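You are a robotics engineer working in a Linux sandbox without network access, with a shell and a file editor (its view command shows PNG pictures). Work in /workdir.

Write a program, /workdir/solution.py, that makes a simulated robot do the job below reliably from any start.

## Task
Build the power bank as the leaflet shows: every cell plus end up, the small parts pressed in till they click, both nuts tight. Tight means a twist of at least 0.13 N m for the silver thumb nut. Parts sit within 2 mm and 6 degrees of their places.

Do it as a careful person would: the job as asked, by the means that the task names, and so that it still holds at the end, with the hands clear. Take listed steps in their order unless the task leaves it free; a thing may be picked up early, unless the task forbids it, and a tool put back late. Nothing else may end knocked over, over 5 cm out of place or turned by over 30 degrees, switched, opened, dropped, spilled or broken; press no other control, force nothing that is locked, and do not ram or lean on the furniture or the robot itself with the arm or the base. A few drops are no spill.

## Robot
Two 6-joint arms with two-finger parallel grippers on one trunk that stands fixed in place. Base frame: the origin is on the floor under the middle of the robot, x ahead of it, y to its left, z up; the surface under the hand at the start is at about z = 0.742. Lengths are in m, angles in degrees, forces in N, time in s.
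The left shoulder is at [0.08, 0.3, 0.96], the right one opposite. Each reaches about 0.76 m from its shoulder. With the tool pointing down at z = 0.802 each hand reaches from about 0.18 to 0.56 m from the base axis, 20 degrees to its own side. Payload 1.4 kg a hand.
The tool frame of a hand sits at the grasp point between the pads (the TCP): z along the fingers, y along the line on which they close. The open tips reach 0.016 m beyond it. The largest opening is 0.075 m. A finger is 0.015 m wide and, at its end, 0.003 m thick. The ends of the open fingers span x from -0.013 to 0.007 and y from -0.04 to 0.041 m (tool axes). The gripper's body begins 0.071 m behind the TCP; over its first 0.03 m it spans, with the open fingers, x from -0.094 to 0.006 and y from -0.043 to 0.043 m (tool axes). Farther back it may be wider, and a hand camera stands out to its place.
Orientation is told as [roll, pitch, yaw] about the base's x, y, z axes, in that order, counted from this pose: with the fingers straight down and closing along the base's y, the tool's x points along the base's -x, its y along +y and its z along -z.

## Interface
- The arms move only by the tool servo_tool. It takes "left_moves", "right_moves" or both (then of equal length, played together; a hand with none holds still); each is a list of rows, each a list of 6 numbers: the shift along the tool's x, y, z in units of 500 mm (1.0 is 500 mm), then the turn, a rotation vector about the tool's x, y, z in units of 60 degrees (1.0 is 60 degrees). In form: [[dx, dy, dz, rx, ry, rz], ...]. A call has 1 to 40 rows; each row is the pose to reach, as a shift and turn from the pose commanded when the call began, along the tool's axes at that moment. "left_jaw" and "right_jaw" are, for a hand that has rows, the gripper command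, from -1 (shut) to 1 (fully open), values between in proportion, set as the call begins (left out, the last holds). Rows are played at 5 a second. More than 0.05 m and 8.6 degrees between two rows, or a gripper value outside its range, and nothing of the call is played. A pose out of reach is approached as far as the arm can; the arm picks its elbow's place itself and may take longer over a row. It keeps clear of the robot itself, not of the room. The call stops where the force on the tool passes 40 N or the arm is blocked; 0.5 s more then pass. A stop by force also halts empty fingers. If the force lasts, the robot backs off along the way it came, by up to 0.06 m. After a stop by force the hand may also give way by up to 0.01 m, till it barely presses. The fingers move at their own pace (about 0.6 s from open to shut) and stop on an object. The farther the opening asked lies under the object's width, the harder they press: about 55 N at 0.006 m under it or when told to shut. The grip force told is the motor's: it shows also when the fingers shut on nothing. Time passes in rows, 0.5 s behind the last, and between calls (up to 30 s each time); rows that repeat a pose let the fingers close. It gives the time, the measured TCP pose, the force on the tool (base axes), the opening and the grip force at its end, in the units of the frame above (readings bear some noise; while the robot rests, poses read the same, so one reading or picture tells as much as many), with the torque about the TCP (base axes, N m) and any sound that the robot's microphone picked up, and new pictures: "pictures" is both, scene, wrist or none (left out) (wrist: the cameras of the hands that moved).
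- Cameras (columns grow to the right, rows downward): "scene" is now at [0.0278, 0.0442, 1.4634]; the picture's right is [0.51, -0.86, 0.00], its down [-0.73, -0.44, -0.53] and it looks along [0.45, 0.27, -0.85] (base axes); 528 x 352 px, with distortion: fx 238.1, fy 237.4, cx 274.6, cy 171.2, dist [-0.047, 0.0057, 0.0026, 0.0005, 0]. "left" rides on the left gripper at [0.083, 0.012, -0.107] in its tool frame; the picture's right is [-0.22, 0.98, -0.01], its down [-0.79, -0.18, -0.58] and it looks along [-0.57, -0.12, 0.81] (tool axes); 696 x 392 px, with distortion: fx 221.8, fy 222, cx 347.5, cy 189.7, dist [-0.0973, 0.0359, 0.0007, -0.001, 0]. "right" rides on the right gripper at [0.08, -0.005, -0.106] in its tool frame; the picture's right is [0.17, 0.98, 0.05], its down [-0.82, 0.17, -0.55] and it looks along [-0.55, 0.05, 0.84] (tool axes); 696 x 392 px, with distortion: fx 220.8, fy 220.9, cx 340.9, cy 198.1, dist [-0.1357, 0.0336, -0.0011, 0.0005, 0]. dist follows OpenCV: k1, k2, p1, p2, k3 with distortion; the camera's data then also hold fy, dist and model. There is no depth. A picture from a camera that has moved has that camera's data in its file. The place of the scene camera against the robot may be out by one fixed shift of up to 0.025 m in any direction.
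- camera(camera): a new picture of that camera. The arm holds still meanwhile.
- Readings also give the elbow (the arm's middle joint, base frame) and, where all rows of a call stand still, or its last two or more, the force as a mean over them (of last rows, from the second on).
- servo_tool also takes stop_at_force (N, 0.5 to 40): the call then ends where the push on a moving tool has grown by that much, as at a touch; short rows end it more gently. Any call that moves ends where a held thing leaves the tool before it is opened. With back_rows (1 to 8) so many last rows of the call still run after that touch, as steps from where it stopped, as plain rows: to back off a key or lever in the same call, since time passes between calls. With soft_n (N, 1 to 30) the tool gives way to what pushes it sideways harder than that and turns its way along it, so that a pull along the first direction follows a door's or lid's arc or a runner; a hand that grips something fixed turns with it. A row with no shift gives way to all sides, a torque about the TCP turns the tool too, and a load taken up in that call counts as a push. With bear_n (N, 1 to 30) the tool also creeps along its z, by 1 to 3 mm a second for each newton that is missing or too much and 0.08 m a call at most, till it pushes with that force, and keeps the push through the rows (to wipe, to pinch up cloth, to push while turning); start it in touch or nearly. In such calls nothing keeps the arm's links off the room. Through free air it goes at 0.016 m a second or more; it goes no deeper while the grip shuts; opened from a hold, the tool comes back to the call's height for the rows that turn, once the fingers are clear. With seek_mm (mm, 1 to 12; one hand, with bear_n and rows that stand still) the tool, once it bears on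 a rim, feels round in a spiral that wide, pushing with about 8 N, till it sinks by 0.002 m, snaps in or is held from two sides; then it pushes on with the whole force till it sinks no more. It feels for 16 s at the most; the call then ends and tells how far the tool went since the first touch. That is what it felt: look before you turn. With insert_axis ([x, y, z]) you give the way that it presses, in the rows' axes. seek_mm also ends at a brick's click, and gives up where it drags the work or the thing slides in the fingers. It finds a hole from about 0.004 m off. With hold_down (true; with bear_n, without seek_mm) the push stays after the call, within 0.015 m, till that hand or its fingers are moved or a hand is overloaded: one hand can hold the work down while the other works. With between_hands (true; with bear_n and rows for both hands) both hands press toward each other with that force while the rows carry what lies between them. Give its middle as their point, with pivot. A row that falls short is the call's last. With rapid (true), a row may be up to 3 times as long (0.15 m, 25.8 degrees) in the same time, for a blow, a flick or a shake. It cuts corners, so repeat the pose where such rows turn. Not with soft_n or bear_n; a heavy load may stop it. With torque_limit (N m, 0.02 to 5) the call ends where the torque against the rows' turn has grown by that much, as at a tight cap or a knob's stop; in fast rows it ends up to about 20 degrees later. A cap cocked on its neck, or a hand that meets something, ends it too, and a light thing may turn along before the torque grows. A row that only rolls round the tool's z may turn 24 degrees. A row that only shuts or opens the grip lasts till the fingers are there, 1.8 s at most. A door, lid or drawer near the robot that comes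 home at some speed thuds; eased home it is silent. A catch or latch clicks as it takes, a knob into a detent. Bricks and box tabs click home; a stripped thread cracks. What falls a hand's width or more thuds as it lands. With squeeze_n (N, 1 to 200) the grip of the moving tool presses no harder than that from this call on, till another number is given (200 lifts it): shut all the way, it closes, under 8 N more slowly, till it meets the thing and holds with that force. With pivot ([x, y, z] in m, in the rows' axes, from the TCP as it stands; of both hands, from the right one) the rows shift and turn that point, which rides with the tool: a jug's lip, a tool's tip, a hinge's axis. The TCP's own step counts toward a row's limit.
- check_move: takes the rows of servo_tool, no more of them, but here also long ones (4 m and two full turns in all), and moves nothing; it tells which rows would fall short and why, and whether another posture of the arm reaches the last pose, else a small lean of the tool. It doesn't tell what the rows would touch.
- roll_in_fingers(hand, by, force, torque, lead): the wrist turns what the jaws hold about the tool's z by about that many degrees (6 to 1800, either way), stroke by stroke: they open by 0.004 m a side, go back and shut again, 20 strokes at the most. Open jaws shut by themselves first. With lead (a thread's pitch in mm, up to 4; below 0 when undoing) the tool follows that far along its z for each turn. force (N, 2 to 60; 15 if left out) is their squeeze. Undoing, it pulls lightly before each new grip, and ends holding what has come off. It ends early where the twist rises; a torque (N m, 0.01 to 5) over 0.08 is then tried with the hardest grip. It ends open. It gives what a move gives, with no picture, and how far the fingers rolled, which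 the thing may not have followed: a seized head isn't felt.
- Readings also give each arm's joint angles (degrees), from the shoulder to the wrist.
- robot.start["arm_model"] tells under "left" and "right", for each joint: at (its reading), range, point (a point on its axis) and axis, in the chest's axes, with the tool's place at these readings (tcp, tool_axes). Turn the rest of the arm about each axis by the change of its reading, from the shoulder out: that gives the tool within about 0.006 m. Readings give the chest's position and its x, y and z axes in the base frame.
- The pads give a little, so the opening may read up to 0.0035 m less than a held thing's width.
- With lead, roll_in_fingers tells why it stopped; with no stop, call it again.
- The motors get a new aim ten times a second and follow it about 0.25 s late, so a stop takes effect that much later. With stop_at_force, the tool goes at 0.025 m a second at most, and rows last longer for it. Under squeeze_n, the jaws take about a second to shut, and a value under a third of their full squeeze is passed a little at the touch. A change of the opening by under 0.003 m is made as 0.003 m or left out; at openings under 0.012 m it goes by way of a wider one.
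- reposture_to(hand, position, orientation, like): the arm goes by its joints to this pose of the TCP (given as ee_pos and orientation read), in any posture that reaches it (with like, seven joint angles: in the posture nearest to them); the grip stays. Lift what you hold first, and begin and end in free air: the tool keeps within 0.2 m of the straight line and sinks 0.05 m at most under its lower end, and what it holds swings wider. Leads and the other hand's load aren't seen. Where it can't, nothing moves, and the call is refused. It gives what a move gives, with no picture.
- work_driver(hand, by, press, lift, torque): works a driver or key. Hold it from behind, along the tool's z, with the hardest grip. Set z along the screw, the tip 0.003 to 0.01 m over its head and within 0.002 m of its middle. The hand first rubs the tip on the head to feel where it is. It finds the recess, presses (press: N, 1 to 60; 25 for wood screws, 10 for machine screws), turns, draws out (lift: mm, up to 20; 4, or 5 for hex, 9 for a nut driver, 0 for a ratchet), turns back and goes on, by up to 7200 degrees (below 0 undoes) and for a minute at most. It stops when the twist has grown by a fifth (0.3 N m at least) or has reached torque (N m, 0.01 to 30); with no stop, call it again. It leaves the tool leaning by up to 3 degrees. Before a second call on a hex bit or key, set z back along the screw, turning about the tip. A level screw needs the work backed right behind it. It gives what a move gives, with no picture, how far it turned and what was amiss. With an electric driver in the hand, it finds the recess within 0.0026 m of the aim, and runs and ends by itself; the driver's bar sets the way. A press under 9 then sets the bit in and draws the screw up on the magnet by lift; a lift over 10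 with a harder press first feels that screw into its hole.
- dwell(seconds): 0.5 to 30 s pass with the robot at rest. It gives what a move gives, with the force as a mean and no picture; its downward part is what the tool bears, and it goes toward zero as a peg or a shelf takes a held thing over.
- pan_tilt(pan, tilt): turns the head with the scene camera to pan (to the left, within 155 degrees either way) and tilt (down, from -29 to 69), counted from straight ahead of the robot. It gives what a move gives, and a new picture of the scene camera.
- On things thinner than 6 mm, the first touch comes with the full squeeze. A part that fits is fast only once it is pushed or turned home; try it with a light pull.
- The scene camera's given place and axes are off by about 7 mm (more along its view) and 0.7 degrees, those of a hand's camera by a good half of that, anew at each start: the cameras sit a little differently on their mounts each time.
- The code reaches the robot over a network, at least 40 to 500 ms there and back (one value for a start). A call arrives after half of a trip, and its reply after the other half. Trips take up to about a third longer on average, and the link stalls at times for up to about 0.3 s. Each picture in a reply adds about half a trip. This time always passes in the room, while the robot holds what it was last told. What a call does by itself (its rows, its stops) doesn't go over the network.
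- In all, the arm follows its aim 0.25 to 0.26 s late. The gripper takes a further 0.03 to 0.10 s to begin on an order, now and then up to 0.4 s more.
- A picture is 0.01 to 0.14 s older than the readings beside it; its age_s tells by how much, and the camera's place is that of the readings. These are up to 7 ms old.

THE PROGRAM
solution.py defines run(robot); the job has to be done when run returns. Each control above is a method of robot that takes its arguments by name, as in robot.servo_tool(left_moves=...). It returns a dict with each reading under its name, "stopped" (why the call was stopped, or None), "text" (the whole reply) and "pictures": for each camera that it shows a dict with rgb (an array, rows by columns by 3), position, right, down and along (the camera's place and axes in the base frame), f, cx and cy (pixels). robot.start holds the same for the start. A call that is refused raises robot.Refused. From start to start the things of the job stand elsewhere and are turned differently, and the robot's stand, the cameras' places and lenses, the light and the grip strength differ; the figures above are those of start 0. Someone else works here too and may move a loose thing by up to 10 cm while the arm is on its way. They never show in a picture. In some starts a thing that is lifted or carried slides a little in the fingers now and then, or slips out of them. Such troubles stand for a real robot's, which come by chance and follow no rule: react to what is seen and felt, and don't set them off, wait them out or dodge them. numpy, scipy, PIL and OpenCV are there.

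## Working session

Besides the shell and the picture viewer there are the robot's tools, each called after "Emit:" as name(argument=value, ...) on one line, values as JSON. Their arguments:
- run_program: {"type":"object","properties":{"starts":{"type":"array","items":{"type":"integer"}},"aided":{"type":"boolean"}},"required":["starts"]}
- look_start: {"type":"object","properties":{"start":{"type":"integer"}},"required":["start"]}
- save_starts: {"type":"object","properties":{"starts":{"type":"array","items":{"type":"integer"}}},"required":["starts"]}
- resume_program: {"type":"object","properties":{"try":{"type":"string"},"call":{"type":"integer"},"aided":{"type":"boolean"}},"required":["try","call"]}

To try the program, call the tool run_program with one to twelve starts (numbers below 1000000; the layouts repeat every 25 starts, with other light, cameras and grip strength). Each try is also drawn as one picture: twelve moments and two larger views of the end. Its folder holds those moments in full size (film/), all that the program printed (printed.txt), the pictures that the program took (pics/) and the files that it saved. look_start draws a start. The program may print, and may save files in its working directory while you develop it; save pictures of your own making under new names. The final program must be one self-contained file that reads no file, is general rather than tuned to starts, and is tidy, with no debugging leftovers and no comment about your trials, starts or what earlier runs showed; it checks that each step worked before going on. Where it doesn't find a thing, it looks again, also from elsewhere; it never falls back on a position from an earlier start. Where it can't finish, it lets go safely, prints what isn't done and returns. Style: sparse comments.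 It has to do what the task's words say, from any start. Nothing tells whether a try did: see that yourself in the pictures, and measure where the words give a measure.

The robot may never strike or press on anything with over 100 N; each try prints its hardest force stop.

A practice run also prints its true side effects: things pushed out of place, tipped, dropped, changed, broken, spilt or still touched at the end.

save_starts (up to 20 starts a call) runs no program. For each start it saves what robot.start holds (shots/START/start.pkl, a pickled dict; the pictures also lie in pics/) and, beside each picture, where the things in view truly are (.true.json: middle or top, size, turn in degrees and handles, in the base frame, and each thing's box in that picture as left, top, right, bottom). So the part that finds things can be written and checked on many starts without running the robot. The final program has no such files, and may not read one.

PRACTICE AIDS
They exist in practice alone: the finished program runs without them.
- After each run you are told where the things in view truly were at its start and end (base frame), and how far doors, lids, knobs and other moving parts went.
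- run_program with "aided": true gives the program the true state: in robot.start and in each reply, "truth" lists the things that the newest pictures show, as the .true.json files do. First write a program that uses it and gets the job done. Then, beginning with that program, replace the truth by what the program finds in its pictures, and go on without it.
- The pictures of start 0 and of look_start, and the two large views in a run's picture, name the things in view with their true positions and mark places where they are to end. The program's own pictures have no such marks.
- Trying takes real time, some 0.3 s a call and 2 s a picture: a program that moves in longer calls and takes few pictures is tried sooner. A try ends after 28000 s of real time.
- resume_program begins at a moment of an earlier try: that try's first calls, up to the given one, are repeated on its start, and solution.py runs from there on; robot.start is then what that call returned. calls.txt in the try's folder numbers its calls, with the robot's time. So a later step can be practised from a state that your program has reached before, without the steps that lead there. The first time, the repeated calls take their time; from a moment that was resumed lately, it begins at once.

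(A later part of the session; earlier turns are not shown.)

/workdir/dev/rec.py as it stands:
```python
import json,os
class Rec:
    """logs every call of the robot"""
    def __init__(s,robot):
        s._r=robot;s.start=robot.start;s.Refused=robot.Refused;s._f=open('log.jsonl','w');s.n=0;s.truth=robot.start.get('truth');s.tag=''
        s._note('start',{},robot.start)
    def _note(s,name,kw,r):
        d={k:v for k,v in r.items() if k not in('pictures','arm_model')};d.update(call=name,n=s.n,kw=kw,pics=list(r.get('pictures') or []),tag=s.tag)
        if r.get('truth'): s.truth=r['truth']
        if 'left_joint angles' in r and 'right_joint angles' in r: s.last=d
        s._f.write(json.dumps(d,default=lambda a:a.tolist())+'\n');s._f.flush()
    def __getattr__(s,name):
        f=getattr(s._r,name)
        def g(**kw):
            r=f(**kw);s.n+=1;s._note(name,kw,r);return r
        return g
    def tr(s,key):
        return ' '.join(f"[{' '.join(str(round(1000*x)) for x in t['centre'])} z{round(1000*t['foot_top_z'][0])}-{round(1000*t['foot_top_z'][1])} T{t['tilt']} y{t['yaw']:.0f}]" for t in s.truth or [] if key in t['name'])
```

```bash
cd /workdir && sed -n 261,490p src/60_grasp.py
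```

```text
                    lambda: max(abs(miss(arm.q)).max(), abs(held.T[2, 3] - seat.at(entry + hover)[2, 3])) / (2.5 * MM))
        self.trim(arm, miss, max(0.6 * play, 0.5 * MM))
        down, touch = arm.swung(arm.q, -MM) - arm.q, arm.aim + landing(arm.q) - arm.q
        self.follow(arm, np.linspace(arm.aim, touch + 4 * down + arm.DRAG * SHOULDER_ONLY, 8))
        if inside():
            return True
        if entry > 2.5 * MM:
            self.follow(arm, arm.stir(touch, 2.2, 36) + np.linspace(-2, 4.5, 36)[:, None] * down)
        return inside()

    def sink(self, arm, seat, height):
        drop = arm.held.T[2, 3] - seat.at(height)[2, 3]
        if drop > 0.5 * MM:
            way = arm.trail(arm.line(shift(z=-drop - MM) @ arm.tool, 1.2 * MM))
            self.follow(arm, [aim + (-1) ** k * 1.5 * arm.STICTION * WRIST_ONLY for k, aim in enumerate(way)] + way[-1:])

    def can_hold(self, arm, goal, room=0.0):
        q = arm.joints(goal @ inv(arm.grip))
        return arm.room(q) > -2 * DEG and self.clearance(arm, q, arm.hand(load=(None, None))) > room

    def set_aside(self, arm):
        """Sets the held thing down on a free spot nearby, upright if the grip allows it."""
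        thing = arm.held
        places = self.scene.free_spots(thing)[:, None] @ spin(2, np.arange(24) * 15 * DEG)
        for lie in np.eye(3), (arm.tool @ arm.grip)[:3, :3]:
            spots = (places @ resting(thing.shape, lie, 0)).reshape(-1, 4, 4)
            costs = self.strain(arm, spots @ inv(arm.grip), 0.01, thing) + 4 * norm(spots[:, :3, 3] - thing.middle) - 200 * spots[:, 2, 3]
            for k in np.argsort(costs)[:min(300, np.isfinite(costs).sum())]:
                if self.can_hold(arm, shift(z=4 * MM) @ spots[k]):
                    return self.set_down(arm, spots[k])
        raise Trouble(f"there is no room to set the {thing} down")

    def set_down(self, arm, goal):
        self.travel(arm, arm.joints(shift(z=8 * MM) @ goal @ inv(arm.grip)))
        self.follow(arm, arm.shiver(arm.aim_for(arm.joints(shift(z=8 * MM) @ goal @ inv(arm.grip)))))
        self.gauge(arm)
        self.follow(arm, arm.trail(arm.line(shift(z=goal[2, 3] - arm.held.T[2, 3] - 2 * MM) @ arm.tool, 1.5 * MM)))
        self.gauge(arm)
        thing = arm.held
        thing.T = pose(rot(2, heading(thing.T @ inv(goal))) @ goal[:3, :3], (*thing.T[:2, 3], goal[2, 3]))
        self.let_go(arm)

    def let_go(self, arm):
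        thing, width = arm.held, arm.gap
        gaps = [min(width + extra, 0.075) for extra in (0.014, 0.01, 0.006)]
        gap = next((g for g in gaps if self.clearance(arm, arm.q, arm.hand(g, (None, None))) > MM), gaps[-1])
        arm.held = None
        self.follow(arm, [arm.aim] * 4, gap=gap)
        self.back_off(arm, thing)

    def back_off(self, arm, thing):
        self.follow(arm, arm.trail(self.rise(arm, arm.q, arm.hand(), [thing])[1:4]))

    def choose_touch(self, thing, spots, force, roll=0):
        """The cost, the arm and the tool poses with which the lowest tip of the shut fingers follows the spots."""
        grid = np.array(list(itertools.product(range(0, 360, 10), range(-20, 71, 5), range(-roll, roll + 1, 22))))
        R = tool_axes(grid[:, 0] * DEG, grid[:, 1] * DEG) @ rot(2, grid[:, 2] * DEG)
        tips = np.clip(-R[:, 2] / (5 * DEG), -1, 1) * [5.5 * MM, 2.5 * MM, 0] + FINGER[0, 0] * UP
        tools = pose(R[:, None], spots - np.swapaxes(R @ tips[..., None], 1, 2))
        costs = np.array([self.strain(arm, tools, 0.01, thing, 1).max(1) + 2 * norm(arm.tool[:3, 3] - spots[0]) for arm in self.arms])
        costs += (grid[:, 1] / 35) ** 2 + abs(grid[:, 2]) / 200
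        for i, k in list(zip(*np.unravel_index(np.argsort(costs, None), costs.shape)))[:min(500, np.isfinite(costs).sum())]:
            arm = self.arms[i]
            if all(arm.room(q + arm.yielding(q, spot, -force * UP)) > 0 and self.clearance(arm, q, arm.hand(0), [thing]) > 1.5 * MM
                   and self.clearance(arm, arm.swung(q, -3 * MM * bool(roll)), arm.hand(0), [thing]) > 0
                   for q, spot in zip(arm.joints(tools[k]), spots)):
                return costs[i, k], arm, tools[k]
        return np.inf, None, None

    def touch_down(self, arm, T, height=7 * MM):
        self.travel(arm, arm.swung(arm.joints(T), height + 5 * MM), 0)
        self.look(arm)
        above = arm.tool_at(arm.swung(arm.joints(T), height))
        self.settle(arm, arm.joints(above), lambda: norm((arm.tool - above)[:2, 3]) / (1.2 * MM))
        touch = arm.aim + arm.swung(arm.q, T[2, 3] - arm.tool[2, 3]) - arm.q + arm.DRAG * SHOULDER_ONLY
        self.follow(arm, np.linspace(arm.aim, touch, 6))

    def press(self, thing, top):
        """Pushes the thing down with shut fingers, and tells whether it clicked."""
        spot = apply(thing.T, top)
        _, arm, tools = self.choose_touch(thing, spot[None], 35)
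        if arm is None:
            raise Trouble(f"no hand can press the {thing}")
        self.touch_down(arm, tools[0])
        clicked = self.push(arm, spot)
        self.back_off(arm, thing)
        return clicked

    def pulls(self, thing):
        """Ways to draw a small thing nearer under a fingertip: a cost, its poses and the fingertip's spots."""
        for way, length in itertools.product(compass(16), np.arange(0.02, 0.13, 0.01)):
            poses = pose(p=np.linspace(0, length, 6)[:, None] * way) @ thing.T
            ends = [min(norm((T[:3, 3] - arm.base)[:2]) for arm in self.arms) for T in poses[[0, -1]]]
            if ends[1] < min(ends[0] - 0.015, 0.668):
                bare = sample(self.scene.bare, (poses[:, :2, 3] - self.scene.AREA[0]) / Mosaic.PITCH) > 0.7 * thing.radius
                top = (*thing.middle[:2], apply(thing.T, corners(*thing.shape.bounds()))[:, 2].max())
                yield 40 * length * (3 - 2 * bare.mean()), poses, apply(poses @ inv(thing.T), [top - 3 * MM * way])[:, 0]

    @staticmethod
    def swings(thing):
        """Ways to turn a long thing by a push at one end."""
        x, y, _ = thing.shape.bounds()[1]
        for angle, end in itertools.product(DEG * np.array([25, -25, 45, -45, 65, -65, 85, -85]), (1, -1)):
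            poses = thing.T @ spin(2, np.linspace(-10 * DEG * np.sign(angle), angle, 6))
            spot = end * (x - 8 * MM), -end * np.sign(angle) * (y + 2 * MM), max(-2 * MM, thing.shape.bounds()[1, 2] / 2 - 0.015)
            yield 3 * abs(angle), poses[1:], apply(poses, [spot])[:, 0]

    def coax(self, thing):
        """Shifts a thing that no hand can pinch with a fingertip, and tells whether there was a way."""
        small, start, others, best = thing.radius < 0.025, thing.T, [thing, *self.scene.risers], (np.inf,)
        for cost, poses, spots in sorted(self.pulls(thing) if small else self.swings(thing), key=lambda way: way[0])[:40]:
            rooms = [self.scene.clearance(moved(T, thing.shape.balls()), others[:1 if small else None], False) for T in (start, *poses)]
            if cost + 8 < best[0] and min(rooms) > min(rooms[0] - MM, 2 * MM):
                thing.T = poses[-1]
                cost += min(self.choose_grasp(thing, thing.T, MM, MM).cost, 30) / 2
                thing.T = start
                touching, arm, tools = self.choose_touch(thing, spots, 4, 110)
                if arm and not small and tools[0, :3, 2] @ unit(spots[1] - spots[0]) < -0.3:
                    continue
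                best = min(best, (cost + touching, arm, tools, poses[-1]), key=lambda option: option[0])
        if best[0] == np.inf:
            return False
        _, arm, tools, end = best
        trace("coax", thing, arm.side, round(best[0], 1), offset(start, end) / np.repeat([MM, DEG], 3), arm.joints(tools[0]) / DEG, round(np.arccos(-tools[0, 2, 2]) / DEG))
        self.touch_down(arm, tools[0], 7 * MM if small else 14 * MM)
        way = arm.joints(np.concatenate([np.linspace(a, b, 4, endpoint=False) for a, b in zip(tools, tools[1:])] + [tools[-1:]]))
        weight = [arm.yielding(q, thing.middle, -2.5 * small * UP) for q in way]
        self.follow(arm, [arm.aim_for(way[0]) + weight[0]] * 2 if small else arm.shiver(arm.aim_for(way[0])))
        self.follow(arm, np.add(arm.trail(way), weight))
        thing.T = end
        self.follow(arm, arm.trail([arm.swung(arm.q, z * MM) for z in (5, 12, 20)]))
        return True

    def push(self, arm, spot, forces=(8, 15, 21, 27, 33), **options):
        """Pushes down at the spot, harder and harder, and tells whether something clicked."""
        q, arm.heard, extra = arm.q, "", np.zeros(3)
        for force in forces:
            stopped = arm.play(np.linspace(arm.aim, arm.aim_for(q) + arm.yielding(q, spot, extra - force * UP), 6), **options)
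            extra += [0.3, 0.3, 0.7] * np.clip(arm.force - force * UP, -4, 4)
            trace("   press", force, arm.force, arm.heard)
            if arm.clicked or stopped:
                break
        self.follow(arm, np.linspace(arm.aim, arm.aim_for(q), 8))
        return arm.clicked

    def start_nut(self, arm, seat, entry):
        """Sets the held nut on its stud, and tries with a light pull whether the thread has taken it."""
        self.enter(arm, seat, entry, 0.4 * MM, 7 * MM)
        q = arm.q
        pull = arm.swung(q, seat.at(entry + 4.5 * MM)[2, 3] - arm.held.T[2, 3])
        self.follow(arm, arm.shiver(arm.aim_for(pull), SHOULDER_ONLY, 1.6))
        self.look(arm)
        if arm.held.T[2, 3] > seat.at(entry + MM)[2, 3]:
            return False
        self.follow(arm, arm.shiver(arm.aim_for(q), size=1.5))
        return True

    def choose_stroke(self, nut):
        """The arm, and its grasps on the nut one after another, for the longest clockwise stroke."""
        options = []
        for arm, grasp in itertools.product(self.arms, grasps(nut)[::24]):
            if grasp.T[0, 2] > np.sin(12 * DEG):
                outward = np.arctan2(*apply(inv(nut.T), arm.base)[1::-1]) + np.pi
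                poses = spin(2, outward - np.arange(-112, 113, 7) * DEG) @ grasp.T
                good = [arm.room(q) > 3 * DEG and self.clearance(arm, q, arm.hand(0.036), [nut]) > 3 * MM
                        for q in arm.joints(nut.T @ poses)]
                runs = [list(run) for fine, run in itertools.groupby(range(len(poses)), good.__getitem__) if fine]
                options += [(len(run) - 3 * grasp.T[0, 2], arm, poses[run]) for run in runs if len(run) > 3]
        if not options:
            raise Trouble("no hand can turn the nut")
        return max(options, key=lambda option: option[0])[1:]

    def straddle(self, arm, nut, grasp):
        T = nut.T @ grasp
        if norm(offset(arm.tool, T) / np.repeat([6 * MM, 20 * DEG], 3)) > 1:
            self.travel(arm, arm.swung(arm.joints(T), 0.018), self.STRADDLE)
            self.look(arm)
        self.settle(arm, arm.joints(T), lambda: norm((arm.tool - T)[:3, 3]) / (1.5 * MM))

    def stroke(self, arm, tools):
        """Turns with a grip so light that it slips on a snug nut, and swings back open."""
        way = arm.joints(tools)
        slid_off = arm.play([arm.aim] * 7 + arm.trail(way), gap=0, squeeze_n=8)
        back = way[:norm(way - arm.q).argmin() + 1][::-1]
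        trace("  stroke", round(arm.gap / MM, 1), (arm.tool - tools[-1])[:3, 3] / MM)
        self.follow(arm, [arm.aim] * 4 + arm.trail([*back, back[-1]]), gap=self.STRADDLE)
        return not slid_off

    def twist_home(self, arm, nut, grasp):
        """Turns the nut in small steps with a hard grip, and tells whether it came tight."""
        def twist(count):
            for _ in range(count):
                turns.append(arm.joints(about(nut.middle, rot(2, -2.5 * DEG * len(turns))) @ start))
                self.follow(arm, [aim + turns[-1] - turns[0]] * 3)
                yield (arm.torque + np.cross(arm.tool[:3, 3] - nut.middle, arm.force))[2]

        self.straddle(arm, nut, grasp)
        start, aim, turns, twists = arm.tool, arm.aim, [arm.q], [0, 0]
        friction = np.mean(list(twist(4))[1:])
        self.follow(arm, [arm.aim] * 7, gap=0, squeeze_n=50)
        for reading in twist(16):
            twists.append(reading - friction)
            if np.mean(twists[-3:]) > self.TIGHT or twists[-1] > 1.8 * self.TIGHT:
                break
        trace("  twist", round(friction, 2), np.round(np.array(twists) * 100))
        self.follow(arm, [arm.aim_for(arm.q)] * 2)
        self.follow(arm, [arm.aim] * 4, gap=self.STRADDLE)
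        return np.mean(twists[-3:]) > 0.8 * self.TIGHT

    def screw(self, nut, seat, height):
        """Spins the nut down from the given height over its seat and tightens it."""
        nut.T = seat.at()
        arm, poses = self.choose_stroke(nut)
        self.make_room(arm, arm.joints(nut.T @ poses))
        advance, middle = self.PITCH * 7 * (len(poses) - 1) / 360, max(len(poses) // 2 - 4, 0)
        for _ in range(8):
            gripped = False
            for k in range(int(max(height, 0.7 * MM) / advance) + 1):
                nut.T = seat.at(max(height - (k + 1) * advance, 0))
                if not gripped or k % 5 == 0:
                    self.straddle(arm, nut, poses[0])
                gripped = self.stroke(arm, nut.T @ poses)
            self.follow(arm, arm.trail(arm.joints(nut.T @ poses[:middle + 1])))
            if self.twist_home(arm, nut, poses[middle]):
                self.back_off(arm, nut)
                return
            height = 0
        raise Trouble("the nut does not come tight")
```

```bash
cd /workdir && cat src/70_job.py dev/go.py
```

```text
# ---------------------------------------------------------------- the job

# A part, what it goes on and where, the height and play of each mouth on its way in, and where it is let go (mm).
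Step = collections.namedtuple("Step", "name base at z mouths release")
STEPS = [
    *(Step("pink cell", "holder", at, 4, [(66, 2.2), (18, 0.8)], 11) for at in POCKETS[:4]),
    *(Step("green cell", "holder", at, 4, [(66, 2.2), (18, 0.8)], 11) for at in POCKETS[4:]),
    Step("contact plate", "holder", (0, 0), 69.8, [(30, 1.2)], 1),
    Step("charge board", "contact plate", (0, 0), 4.8, [(1.2, 0.5)], 1),
    Step("lamp chip", "charge board", LAMP_AT, 3, [(1.6, 0.5)], 1),
    Step("port block", "charge board", PORT_AT, 3, [(1.6, 0.5)], 1),
    Step("sleeve", "holder", (0, 0), 16.2, [(84, 3), (58, 2), (6, 0.5)], 0.5),
    Step("top plate", "holder", (0, 0), 86.2, [(13, 0.5)], 1),
    *(Step("nut", "top plate", at, 6, [(7, 0.4)], 6) for at in STUDS),
    Step("button", "top plate", BUTTON_AT, 0, [(6, 0.3)], 1),
    Step("dome", "top plate", LAMP_AT, 0, [(6, 0.4)], 1),
]
SNAPS = "charge board", "lamp chip", "port block", "button", "dome"


class Seat:
    def __init__(self, step, scene):
        self.name, self.base, self.clicked, self.pressed = step.name, scene.named(step.base)[0], False, False
        scale = self.base.shape.scale
        self.T, self.mouths, self.release = shift(*scale * np.array([*step.at, step.z])), scale * np.array(step.mouths), scale * step.release
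        self.hover = self.mouths[0, 0] + 8 * MM

    def at(self, height=0.0):
        return self.base.T @ shift(z=height) @ self.T

    def nearest(self, thing):
        """The one of the seat's equal poses that is turned most like the thing."""
        return min(alike(thing.shape, self.at()), key=lambda T: norm(offset(T, thing.T)[3:]))

    def miss(self, thing):
        """How far the thing lies beside and over its seat, and how far it is turned."""
        d = offset(self.nearest(thing), thing.T)
        return norm(d[:2]), d[2], norm(d[3:5 if thing.shape.round else 6])

    def holds(self, thing):
        beside, over, turned = self.miss(thing)
        return beside < 2 * MM and turned < 5 * DEG and -3 * MM < over < self.mouths[-1, 0] + 2 * MM


class Builder(Handler):
    """Follows the leaflet, and looks after each step at what has come of it."""

    def take_stock(self):
        ahead = 0.52 * unit(np.multiply(self.robot.start["pictures"]["scene"]["along"], [1, 1, 0]))
        for arm in self.arms:
            arm.rest = arm.beside(ahead)
            arm.play([arm.aim_for(arm.rest)], gap=0.02)
        centre = self.work_centre(ahead)
        for aside in 0, 0.12, -0.12:
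            with contextlib.suppress(Trouble):
                scene = Scene(self.survey(centre + [0, aside, 0], Arm.picture))
                mosaic = Mosaic(scene.views, *scene.AREA)
                scene.find_holder(mosaic)
                self.scene = scene
                break
        else:
            raise Trouble("the cell holder is not to be seen")
        found = scene.find_parts(mosaic) + scene.find_parts(mosaic, any_lie=True)
        scene.map_table(mosaic)
        scene.views = []
        scene.boards.append(fence(self.arms[0].base, scene.holder.middle))
        for arm in self.arms:
            arm.rest = arm.beside(scene.holder.middle, 52)
        self.unsure = [thing for thing in found if thing.shape.name in PARTS
                       and (thing.shape.name == "nut" or not thing.upright or thing.rating < (0.4 if thing.radius < 0.025 else 0.3))]

    def views_of(self, points, count, skip=(), **options):
        views = []
        for k in range(count):
            nearest = sorted(self.arms, key=lambda arm: norm(arm.base - points.mean(0)) + 0.15 * (arm.view in views[k - 1:]))
            arm = next((arm for arm in nearest if self.watch(arm, points, [view.eye for view in views], skip=skip, **options)), None)
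            views += [self.look(arm)] if arm else []
        return views

    def review(self, thing):
        """Looks closely at a thing from several sides, to see that it is there and how it lies."""
        views = self.views_of(apply(thing.T, corners(*thing.shape.bounds())) + 2 * MM * UP, 3, [thing], slopes=(35, 65))
        self.unsure.remove(thing)
        if views:
            found = self.scene.identify(self.scene.refine(thing, views), views)
            thing.T, thing.rating = found.T, found.rating
            trace("review", thing, thing.middle / MM, round(thing.T[2, 2]), round(thing.rating, 2))
            if thing.rating < 0.27:
                self.lose(thing, "was not what it seemed")

    def seek(self):
        """Looks for the missing parts, first about the place where one was last seen, then all over the table."""
        scene = self.scene
        if self.last_seen is not None:
            spot = np.array([*self.last_seen[:2], scene.level + 0.02])
            views = self.views_of(spot + np.r_[0.11 * compass(10), 0.05 * compass(6)], 4, slopes=(55, 80), near=0.22)
            area, self.last_seen = (spot[:2] - 0.2, spot[:2] + 0.2), None
        else:
            for arm in sorted(self.arms, key=lambda arm: -arm.tool[2, 3]):
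                self.park(arm)
            views, area = self.survey(scene.holder.middle + RANDOM.uniform(-0.1, 0.1, 3), self.look), scene.AREA
        if views:
            mosaic = Mosaic(views, *area)
            self.unsure += scene.find_parts(mosaic, least=0.4) + scene.find_parts(mosaic, any_lie=True)
            scene.note_clutter(scene.clutter.data)

    def fetch(self, seat):
        """Picks up a part for the seat, or else does what is needed to get at one."""
        task, things = (seat.at(), seat.release, seat.hover), self.scene.loose(seat.name)
        plans = [self.choose_grasp(thing, *task) if thing.upright else Plan(np.inf, thing, None, None, None) for thing in things]
        for plan in sorted(plans, key=lambda plan: plan.cost):
            thing = plan.thing
            trace("plan", thing, thing.middle / MM, plan.arm and plan.arm.side, round(plan.cost, 1), plan.arm and round(np.arccos(-plan.grasp.T[2, 2]) / DEG))
            if plan.cost > 9:
                stopover = self.choose_stopover(thing, task) if thing.upright else self.choose_turn(thing)
                if stopover.cost < plan.cost + 3:
                    return self.shunt(stopover)
            if plan.arm:
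                seat.T = inv(seat.base.T) @ plan.goal
                return self.pick(plan)
        self.setbacks += 1
        far = min(norm((thing.middle - arm.base)[:2]) for arm in self.arms) > 0.58 and self.setbacks < 3
        for remedy in (self.draw_near, self.clear_around)[::1 if far else -1]:
            if remedy(thing):
                return None
        raise Trouble(f"no hand can take the {seat.name}")

    def draw_near(self, thing):
        self.unsure.append(thing)
        return self.coax(thing)

    def clear_around(self, thing):
        """Moves a loose part that keeps the hands from the thing, and tells whether there was one."""
        things = self.scene.things
        for other in sorted(set(self.scene.loose()) - {thing}, key=lambda other: other.shape.distance(other.T, thing.middle))[:4]:
            things.remove(other)
            freed = self.choose_grasp(thing, thing.T, MM, MM).arm
            things.append(other)
            plan = freed and (self.choose_stopover(other) if other.upright else self.choose_turn(other))
            if plan and plan.arm:
                self.shunt(plan)
                return True
        return False

    def shunt(self, plan):
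        trace("shunt", plan.thing, plan.arm.side, round(plan.cost, 1), plan.goal[:3, 3] / MM, round(plan.goal[2, 2], 2))
        turned = not plan.thing.upright
        self.pick(plan)
        self.set_down(plan.arm, plan.goal)
        if turned:
            self.unsure.append(plan.thing)

    def insert(self, arm, seat):
        """Takes the held part into its seat, and tells whether it went in."""
        thing = arm.held
        self.look(arm)
        if not self.can_hold(arm, seat.at(seat.release), -2.5 * MM):
            return False
        if seat.miss(thing)[0] > 4 * MM:
            self.travel(arm, arm.joints(seat.at(seat.hover) @ inv(arm.grip)))
        edges = thing.shape.balls()[::len(thing.shape.balls()) // 24, :3]
        eye = self.look(arm).eye
        self.watch(self.other(arm), np.r_[apply(thing.T, edges), apply(seat.at(seat.mouths[-1, 0]), edges[::2])], [eye], skip=[thing])
        arm.heard = ""
        for (mouth, play), depth in zip(seat.mouths, [*seat.mouths[1:, 0] + 6 * MM, seat.release]):
            if thing.shape.name == "nut":
                return any(self.start_nut(arm, seat, mouth) for _ in range(8))
            if seat.miss(thing)[1] > mouth - 3 * MM and not any(self.enter(arm, seat, mouth, play) for _ in range(8)):
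                return False
            self.sink(arm, seat, depth)
            self.look(arm)
        if seat.name in SNAPS:
            seat.clicked = arm.clicked or self.push(arm, thing.middle, gap=0, squeeze_n=50)
        elif seat.miss(thing)[1] > seat.release + 1.5 * MM:
            self.push(arm, thing.middle, (5, 10), gap=0, squeeze_n=50)
        return True

    def inspect(self, thing, seat):
        """Finds the part in or on its seat, with both cameras."""
        views, before = [self.look(arm) for arm in self.arms], seat.base.T
        fit([seat.base.doubt(0.7, 0.1, 0.01, 0.7)], views, self.scene.things)
        self.scene.move_stack(seat.base, before)
        trials, others = [], [other for other in self.scene.things if other is not thing]
        for T in seat.nearest(thing), thing.T:
            trials.append(Thing(thing.shape, T).doubt(0.7, 1.5, 1, 1))
            trials[-1].rating = search(trials[-1], views, others) * 0.95 ** len(trials)
        best = max(trials, key=merit)
        fit([best], views, others)
        thing.T, thing.rating = best.T, best.rating
        trace("  inspect", thing, offset(seat.nearest(thing), thing.T) / np.repeat([MM, DEG], 3), round(thing.rating, 2), round(best.agreement, 2))
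        if thing.rating < 0.18 and not seat.clicked:
            self.lose(thing, "is not to be seen in its place")

    def finish(self, thing, seat):
        """Drives a part that lies in its seat home, and tells whether it is fast there."""
        over = seat.miss(thing)[1]
        if seat.name == "nut":
            self.screw(thing, seat, np.clip(over, 0, 5 * MM))
            return True
        if seat.clicked if seat.name in SNAPS else over < 1.5 * MM:
            return True
        if (seat.name in SNAPS or thing.shape.round) and not seat.pressed:
            seat.pressed = True
            seat.clicked = self.press(thing, UP * (3 * MM if seat.name == "charge board" else thing.shape.bounds()[1, 2]))
            self.inspect(thing, seat)
        else:
            self.setbacks += 1
            self.fetch(seat)
        return False

    def advance(self, seat):
        """Does the next thing that the step needs, and returns the part once it is home."""
        arm = next((arm for arm in self.arms if arm.held), None)
        seated = next(filter(seat.holds, self.scene.loose(seat.name)), None)
        if arm:
            thing, seat.pressed = arm.held, False
            if thing.shape.name == seat.name and self.insert(arm, seat):
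                self.look(arm)
                self.let_go(arm)
                self.inspect(thing, seat)
                return seat.clicked and thing
            self.setbacks += 1
            self.set_aside(arm)
        elif self.unsure:
            self.review(self.unsure[0])
        elif self.last_seen is not None or not self.scene.loose(seat.name):
            self.seek()
        elif seated:
            return self.finish(seated, seat) and seated
        else:
            self.fetch(seat)
        return None

    def carry_out(self, step):
        seat, self.setbacks, reason = Seat(step, self.scene), 0, f"the {step.name} does not go home"
        for _ in range(40):
            try:
                thing = self.advance(seat)
            except (Trouble, self.robot.Refused) as trouble:
                trace("TROUBLE", trouble)
                thing, reason, self.setbacks = None, str(trouble), self.setbacks + 1
            if thing:
                thing.T = seat.nearest(thing)
                self.scene.stack.append(thing)
                return
            if self.setbacks > 9:
                break
        raise Trouble(reason)

    def withdraw(self):
        for arm in sorted(self.arms, key=lambda arm: not arm.held) * 2 if self.scene else []:
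            with contextlib.suppress(Trouble, self.robot.Refused):
                if arm.held:
                    self.set_aside(arm)
                if norm(arm.q - arm.rest) > 10 * DEG:
                    self.park(arm)


def run(robot):
    builder, steps = Builder(robot), list(STEPS)
    try:
        builder.take_stock()
        while steps:
            builder.carry_out(steps[0])
            steps.pop(0)
        print("The power bank is built.")
    except (Trouble, robot.Refused) as trouble:
        print(f"Stopped: {trouble}. Not done: {', '.join(step.name for step in steps)}.")
    finally:
        builder.withdraw()
from env import *
import env,json,traceback
from rec import Rec
def key(r): return [*r['left_joint angles'],*r['right_joint angles'],r['time']/100]
class Dev(Builder):
    def advance(s,seat):
        r=s.robot;s.seat,s.calls=seat,r.n;V=[a.view for a in s.arms]
        for o in [s]+s.arms: o.robot=o.view=None
        f=os.path.abspath(f'st/{r.n}.pkl');pickle.dump(s,open(f,'wb'))
        print(json.dumps([f,key(r.last)]),file=open('/workdir/runs/index.txt','a'))
        for o in [s]+s.arms: o.robot=r
        for a,v in zip(s.arms,V): a.view=v
        env.trace('ADV',len(s.scene.stack)-1,seat.name,'t',round(r.last['time']),'cpu',round(time.process_time()))
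        return Builder.advance(s,seat)
def state(f,robot=None):
    return restore(f.replace('/workdir/runs/','').replace('.pkl',''),robot,Dev)
def run(robot,upto=18,more=99):
    robot=Rec(robot);f=open('trace.txt','w');os.makedirs('st',exist_ok=True)
    env.trace=lambda *a:print(robot.n,*a,file=f,flush=True)
    try:
        if robot.start['time']>1:
            I=[json.loads(l) for l in open('/workdir/runs/index.txt')];p,k=min(I,key=lambda i:norm(np.subtract(i[1],key(robot.start))))
            env.trace('RESUME',p,norm(np.subtract(k,key(robot.start))));b=state(p,robot);S=env.Seat
            def once(*a): env.Seat=S;return b.seat
            if any(a.held for a in b.arms): env.Seat=once
        else: b=Dev(robot);b.take_stock()
        try:
            for st in STEPS[len(b.scene.stack)-1:upto][:more]: b.carry_out(st)
            print('built',len(b.scene.stack)-1)
        except Trouble as e: print('FAIL',len(b.scene.stack)-1,st.name,e)
        b.withdraw()
    except Exception: print(traceback.format_exc()[-700:]);env.trace(traceback.format_exc())
    robot.camera(camera='scene');env.trace('END',round(robot.last['time']))
```

```bash
cd /workdir && cat src/05_shape.py
```

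```text
# ---------------------------------------------------------------- shapes

def corners(low, high):
    return np.array(list(itertools.product(*zip(low, high))))


def compass(count):
    angles = np.arange(count) * 2 * np.pi / count
    return np.c_[np.cos(angles), np.sin(angles), 0 * angles]


FACES = np.r_[compass(16), [UP, -UP]]


class Shape:
    """Edges, coloured spots and solid blocks of a part, given in millimetres about its underside."""

    def __init__(self, name):
        self.name, self.scale = name, MM
        self.edges, self.spots, self.blocks = np.zeros((0, 8)), {}, np.zeros((0, 7))
        self.tags = []  # dev

    def rim(self, z, w, h=None, r=0.0, at=(0, 0), weight=1.0):
        """A level rectangle with rounded corners, or a circle where only w is given."""
        h, r = (w, w / 2) if h is None else (h, r)
        step = np.clip((w + h) / 30, 1.5, 3.5)
        for k in range(4):
            a, b = np.roll([w / 2 - r, h / 2 - r], k)
            side, bend = ((np.arange(n) + 0.5) / max(n, 1) for n in (int(2 * b / step), round(r * np.pi / 2 / step)))
            angle, y = np.r_[0 * side, bend * np.pi / 2], np.r_[(2 * side - 1) * (b - 0.5), 0 * bend + b]
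            out = np.c_[np.cos(angle), np.sin(angle), 0 * y] @ rot(2, k * np.pi / 2).T
            points = np.c_[0 * y + a, y, 0 * y] @ rot(2, k * np.pi / 2).T + r * out + (*at, z)
            self.edges = np.r_[self.edges, np.c_[points, np.cross(UP, out), 0 * y, 0 * y + weight]]
        self.tags += [("rim", z, w, h, *at)] * (len(self.edges) - len(self.tags))  # dev
        return self

    def line(self, a, b, radius=0.0, weight=1.0):
        """A straight edge, or both outlines of a rod."""
        a, b = np.array(a, float), np.array(b, float)
        count = int(np.clip(norm(b - a) / 1.5, 2, 16))
        points = a + (b - a) * ((np.arange(count) + 0.5) / count)[:, None]
        for side in {radius, -radius}:
            self.edges = np.r_[self.edges, np.c_[points, np.tile([*unit(b - a), side, weight], (count, 1))]]
        self.tags += [("line", *a.tolist(), *b.tolist(), radius)] * (len(self.edges) - len(self.tags))  # dev
        return self

    def solid(self, low, high, w, h=None, at=(0, 0)):
        block = [*at, (low + high) / 2, w / 2, (h or w) / 2, (high - low) / 2, 0 if h else w / 2]
        self.blocks = np.r_[self.blocks, [block]]
        return self

    def block(self, low, high, w, h=None, at=(0, 0), weights=(1.0, 0.5, 0.5)):
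        """A box or a cylinder; the weights tell how plain its top, sides and bottom are to see."""
        top, sides, bottom = weights
        self.solid(low, high, w, h, at).rim(high, w, h, at=at, weight=top).rim(low, w, h, at=at, weight=bottom)
        for x, y in at + (corners((-w, -h), (w, h)) / 2 if h else np.zeros((1, 2))):
            self.line((x, y, low), (x, y, high), 0 if h else w / 2, sides)
        return self

    def slab(self, low, high, w, h, at=(0, 0), weight=1.0):
        """A thin box that shows by its outline alone; a weight below zero counts on the far side only."""
        return self.solid(low, high, w, h, at).rim(high, w, h, at=at, weight=-weight).rim(low, w, h, at=at, weight=weight)

    def guides(self, low, high, w, h, length, wall, at=(0, 0)):
        for x, y in corners((-0.5, -0.5), (0.5, 0.5)):
            a, b, back = at[0] + x * (w + 1 + wall), at[1] + y * (h + 1 + wall), length - wall
            self.slab(low, high, length, wall, (a - back * x, b), 0.4).slab(low, high, wall, length, (a, b - back * y), 0.4)
        return self

    def paint(self, colour, xs, ys, zs):
        self.spots[colour] = np.r_[self.spots.get(colour, np.zeros((0, 3))), list(itertools.product(xs, ys, zs))]
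        return self

    @property
    def round(self):
        return bool(self.blocks[:, 6].all())

    def box(self):
        return np.array([(self.blocks[:, :3] - self.blocks[:, 3:6]).min(0), (self.blocks[:, :3] + self.blocks[:, 3:6]).max(0)])

    @property
    def lies(self):
        """The ways in which the shape can rest, the upright one first."""
        w, h, tall = self.box[1] - self.box[0]
        if self.name in ("rack", "top plate"):
            return [np.eye(3)]
        return ([np.eye(3)] + [rot(0, np.pi)] * int(tall < 50) + [rot(0, np.pi / 2)] * int(tall > h / 4 and self.name != "dome")
                + [rot(1, np.pi / 2)] * int(tall > w / 3 and not self.round))

    def bounds(self):
        return self.box * self.scale

    def balls(self):
        points = self.edges[self.edges[:, 6] == 0, :3] * self.scale
        return np.c_[points, 0 * points[:, 0]][::len(points) // 150 + 1]

    def planes(self, T):
        blocks = self.blocks * self.scale
        round_by = blocks[:, 6:] * (1 - abs(FACES).sum(1))
        normals = FACES @ T[:3, :3].T
        depth = apply(T, blocks[:, :3]) @ normals.T + blocks[:, 3:6] @ abs(FACES).T + round_by
        return np.concatenate([np.broadcast_to(normals, depth.shape + (3,)), depth[..., None]], -1)

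    def edges_seen(self, T, eye):
        local = apply(inv(T), eye)
        far_side = np.cross(self.edges[:, 3:6], local - self.edges[:, :3] * self.scale)[:, 2] > 0
        edges = self.edges[(self.edges[:, 7] > 0) | (self.edges[:, 7] < 0) & far_side]
        points, tangents = edges[:, :3] * self.scale, edges[:, 3:6]
        points = points + edges[:, 6:7] * self.scale * unit(np.cross(tangents, local - points))
        k = abs((unit(local - points) * tangents).sum(1)) < 0.97
        k &= ~hidden(eye, apply(T, points), self.planes(T) - [0, 0, 0, 0.3 * MM])
        return points[k], tangents[k], abs(edges[k, 7])

    def spots_seen(self, T, eye):
        """The spots of each colour, without those on faces that are turned away."""
        planes, seen = self.planes(T) - [0, 0, 0, 0.3 * MM], {}
        for colour, points in self.spots.items():
            world = apply(T, points * self.scale)
            seen[colour] = points[(self.distance(T, world) < -0.6 * MM) | ~hidden(eye, world, planes)] * self.scale
        return {colour: points for colour, points in seen.items() if len(points)}

    def distance(self, T, points):
        blocks = self.blocks * self.scale
        d = abs(apply(inv(T), points)[..., None, :] - blocks[:, :3]) - blocks[:, 3:6]
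        x, y = d[..., 0] + blocks[:, 6], d[..., 1] + blocks[:, 6]
        flat = np.hypot(np.maximum(x, 0), np.maximum(y, 0)) + np.minimum(np.maximum(x, y), 0) - blocks[:, 6]
        outside = np.hypot(np.maximum(flat, 0), np.maximum(d[..., 2], 0))
        return (outside + np.minimum(np.maximum(flat, d[..., 2]), 0)).min(-1)


STUDS = (-49.0, 0.0), (49.0, 0.0)
POCKETS = [(x, y) for y in (10.5, -10.5) for x in (-31.5, -10.5, 10.5, 31.5)]
BUTTON_AT, LAMP_AT, PORT_AT = (-26.0, 0.0), (-2.0, 0.0), (24.0, 0.0)
PARTS = {"pink cell": 4, "green cell": 4, "sleeve": 1, "contact plate": 1, "top plate": 1, "charge board": 1,
         "lamp chip": 1, "button": 1, "dome": 1, "port block": 1, "nut": 2}
ON_RISERS = "contact plate", "top plate", "charge board", "lamp chip"


def make_shapes():
    shapes = {name: Shape(name) for name in ("holder", "jig", "holder in jig", "rack", *PARTS)}
    for holder in shapes["holder"], shapes["holder in jig"]:
        holder.block(16.2, 22, 111, 48.6, weights=(1, 0, 0)).block(0, 16.2, 115.6, 54, weights=(0.3, 0.3, 0.7))
        holder.line((-20, -27.5, 9.6), (20, -27.5, 9.6)).line((-20, -27.4, 15.8), (20, -27.4, 15.8))
        holder.paint("yellow", (-15, -5, 5, 15), [-27.5], [13]).paint("black", range(-42, 43, 21), (-19, 0, 19), [22])
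        for at in POCKETS:
            holder.rim(22, 18.2, 18.2, 6.2, at)
        for at in STUDS:
            holder.block(22, 99, 4, at=at, weights=(0, 1, 0))
    for jig in shapes["jig"], shapes["holder in jig"]:
        jig.block(-6.7, -1, 164.6, 92, weights=(0.7, 0, 0.7))
        jig.paint("wood", (-74, 74), (-38, -12, 12, 38), [-1]).paint("wood", (-25, 0, 25), [-38], [-1])
        for side in (-1, 1):
            jig.solid(0, 7, 23, 10, (54.4 * side, -33)).solid(0, 7, 9, 40, (63.7 * side, -10))
    rack = shapes["rack"].solid(0, 17, 191, 90.5).rim(17, 191, 90.5, 5).rim(0, 191, 90.5, 5)
    rack.paint("wood", (-90, -50, 0, 50, 90), (-40, 0, 40), [17])
    for at in itertools.product((-75.6, -25.2, 25.2, 75.6), (-25.2, 25.2)):
        rack.rim(17, 19.6, 19.6, 7, at)
    for colour in ("pink", "green"):
        cell = shapes[colour + " cell"].block(0, 64, 18, weights=(0, 1, 1)).rim(65, 7.5).rim(64.8, 15.3)
        cell.paint(colour, [0], [0], range(8, 55, 6)).paint("white", (-4, 4), (-4, 4), [65])
    plate = shapes["contact plate"].slab(0, 4, 106, 44.2).guides(4, 6, 70, 36, 8.4, 1.2).line((42.2, -21, 4), (42.2, 21, 4))
    plate.paint("yellow", (-42, -20, 0, 20, 36), (-18, 0, 18), [3]).paint("red", [48], (-17, -12, -7, 7, 12, 17), [4])
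    for side, at in zip((-1, 1), STUDS):
        plate.rim(4, 5, at=at).rim(4, 80.5, 8.5, at=(0, 10.5 * side))
    board = shapes["charge board"].slab(1.3, 2.6, 69.8, 35.8).solid(0, 1.3, 60, 28)
    board.solid(2.6, 5.7, 6, 6, BUTTON_AT).rim(5.7, 6.2, 6.2, at=BUTTON_AT)
    board.paint("black", (-6, 2), (-4, 4), [3]).paint("black", (21, 27), (-10, 0, 10), [3])
    board.paint("blue", (-32, -17), (-10, 10), [2.8]).paint("blue", (-12, -2, 8), (-15.5, 15.5), [2.8])
    for at, size in (LAMP_AT, np.array([18, 18])), (PORT_AT, np.array([16.3, 30.2])):
        board.rim(3, *size, at=at).guides(2.6, 4.6, *size, 6.4, 2, at)
        board.paint("white", *(at + (size / 2 + 1.4) * [[-1], [1]]).T, [4.6])
    chip = shapes["lamp chip"].block(0, 5, 18, 18, weights=(1, 0.2, 0.4)).rim(5.6, 13.7)
    chip.paint("yellow", (-3, 0, 3), (-3, 0, 3), [5.5]).paint("white", (-5, 5), (-5, 5), [0])
    port = shapes["port block"].block(0, 14.8, 16, 29.8)
    port.paint("white", (-5, 0, 5), (-12.5, 0, 12.5), [15]).paint("white", (-4, 4), (-10, 0, 10), [0])
    port.paint("dim", (-3.5, 0, 3.5), (-7, 7), [15]).paint("white", [0], (-2, 0, 2), [12])
    for y in (-7.1, 7.1):
        port.rim(15.2, 12.6, 5.6, at=(0, y))
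    sleeve = shapes["sleeve"].rim(70, 116, 54).rim(70, 112, 49.6, weight=0.5).rim(0, 116, 54)
    for x, y in corners((-57.6, -26.6), (57.6, 26.6)):
        sleeve.line((x, y, 0), (x, y, 70))
    for side in (-1, 1):
        sleeve.solid(0, 70, 114, 2, (0, 26 * side)).solid(0, 70, 2, 52, (57 * side, 0))
    sleeve.paint("teal", (-50, -17, 17, 50), (-26, 26), (10, 35, 60))
    top = shapes["top plate"].block(0, 6, 116.1, 54.1, weights=(1, 0, 1))
    top.rim(6, 7.5, at=BUTTON_AT).rim(6, 20.3, at=LAMP_AT).rim(6, 19.2, 33.4, at=PORT_AT)
    top.paint("black", (-52, -38, -24, 40, 52), (-21, -10, 10, 21), [4])
    for at in STUDS:
        top.rim(6, 4.8, at=at)
    nut = shapes["nut"].block(3, 12.5, 19.8, weights=(1, 0.3, 0.3)).block(0, 3, 12, weights=(0, 0.2, 1))
    nut.rim(13, 4.7, weight=2).rim(0, 4.7, weight=2)
    nut.paint("white", (-4.5, 4.5), (-4.5, 4.5), (3, 12.5)).paint("dim", [0], [0], (0, 13))
    button = shapes["button"].block(6, 14, 12.3, weights=(1, 1, 0.7)).block(0, 6, 7.2, weights=(0, 1, 1))
    button.paint("red", (-3, 0, 3), (-3, 0, 3), [10])
    dome = shapes["dome"].block(6, 13.2, 25.8, weights=(1, 0.3, 0.5)).block(0, 6, 19.4, weights=(0, 0.3, 0.3))
    dome.solid(13.2, 18, 12).paint("white", (-6, 0, 6), (-6, 0, 6), [12])
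    return shapes


class Thing:
    def __init__(self, shape, T, rating=1.0):
        self.shape, self.T, self.cov, self.rating = shape, T, None, rating

    def __repr__(self):
        return self.shape.name

    @property
    def middle(self):
        return apply(self.T, np.add(*self.shape.bounds()) / 2)

    @property
    def upright(self):
        return self.T[2, 2] > 0.9

    @property
    def radius(self):
        return norm(np.subtract(*self.shape.bounds())) / 2

    def doubt(self, flat, height, tilt, turn):
        """Sets how far the pose may be off, in millimetres and degrees about the vertical."""
        R = np.kron(np.eye(2), self.T[:3, :3])
        self.cov = R.T @ np.diag(np.r_[MM * np.array([flat, flat, height]), DEG * np.array([tilt, tilt, turn])] ** 2) @ R
        return self


# Sections through a finger along the tool's z: z, back x, front x, thickness.
FINGER = MM * np.array([[14.2, -6.5, 6.5, 3], [0, -20, 6.5, 5], [-21, -40, 6.5, 10], [-31, -50, 6.5, 13],
                        [-44, -70, 6.5, 17], [-52, -92, 6.5, 19], [-72, -92, 6.5, 20]])
PALM = MM * np.array([[[-96, -45, -105], [8, 45, -70]], [[-75, -45, -72], [-10, 45, -60]],
                      [[-80, -36, -200], [-8, 36, -105]]])


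def hand_hulls(gap):
    """The palm and the fingers as six-sided solids, each given by its corners."""
    hulls = [corners(*box)[[0, 2, 4, 6, 1, 3, 5, 7]] for box in PALM]
    for side in (-1, 1):
        rings = [corners((back, side * gap / 2, z), (front, side * (gap / 2 + thick), z))[::2]
                 for z, back, front, thick in FINGER]
        hulls += [np.r_[a, b] for a, b in zip(rings, rings[1:])]
    return np.array(hulls)


def cover(hull, spacing, radius):
    """Balls spread over the faces of a six-sided solid."""
    grid = hull.reshape(2, 2, 2, 3)
    for _ in range(3):
        grid = np.linspace(*grid, int(norm(grid[1] - grid[0]).max() / spacing) + 2, axis=2)
    outer = np.ones(grid.shape[:3], bool)
    outer[1:-1, 1:-1, 1:-1] = False
    return np.c_[grid[outer], np.full(outer.sum(), radius)]


CAMERA_BALLS = cover(corners((-0.021, -0.021, -0.03), (0.021, 0.021, 0)), 15 * MM, 6 * MM)


@functools.lru_cache
def gripper_balls(gap):
    spacings = MM * np.array([20, 20, 25] + 2 * [4, 7, 12, 14, 16, 18])
    balls = [cover(hull, spacing, 0.4 * spacing - 1.6 * MM) for hull, spacing in zip(hand_hulls(gap), spacings)]
    return np.concatenate(balls + [[(0.02, 0, -0.135, 0.03), (0.06, 0, -0.135, 0.03)]])


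def moved(T, balls):
    return np.c_[apply(T, balls[:, :3]), balls[:, 3]]


def hull_planes(hulls):
    a, b, c = hulls[:, [[0, 4, 0, 2, 0, 1], [1, 5, 1, 3, 2, 3], [2, 6, 4, 6, 4, 5]]].swapaxes(0, 1)
    normals = unit(np.cross(b - a, c - a))
    normals *= np.sign(((a - hulls.mean(1, keepdims=True)) * normals).sum(-1, keepdims=True))
    return np.tile(np.concatenate([normals, (normals * a).sum(-1, keepdims=True)], -1), (1, 3, 1))


def hidden(eye, points, planes):
    """Which points lie behind one of the convex solids."""
    if not len(planes):
        return np.zeros(len(points), bool)
    inside = planes[..., 3] - np.einsum("nk,spk->nsp", points, planes[..., :3], optimize=True)
    slope = inside - (planes[..., 3] - planes[..., :3] @ eye)
    cut = inside / np.where(slope == 0, 1e-12, slope)
    return (np.where(slope < 0, cut, 0).max(-1) < np.minimum(np.where(slope < 0, 1, cut).min(-1), 1)).any(-1)
```

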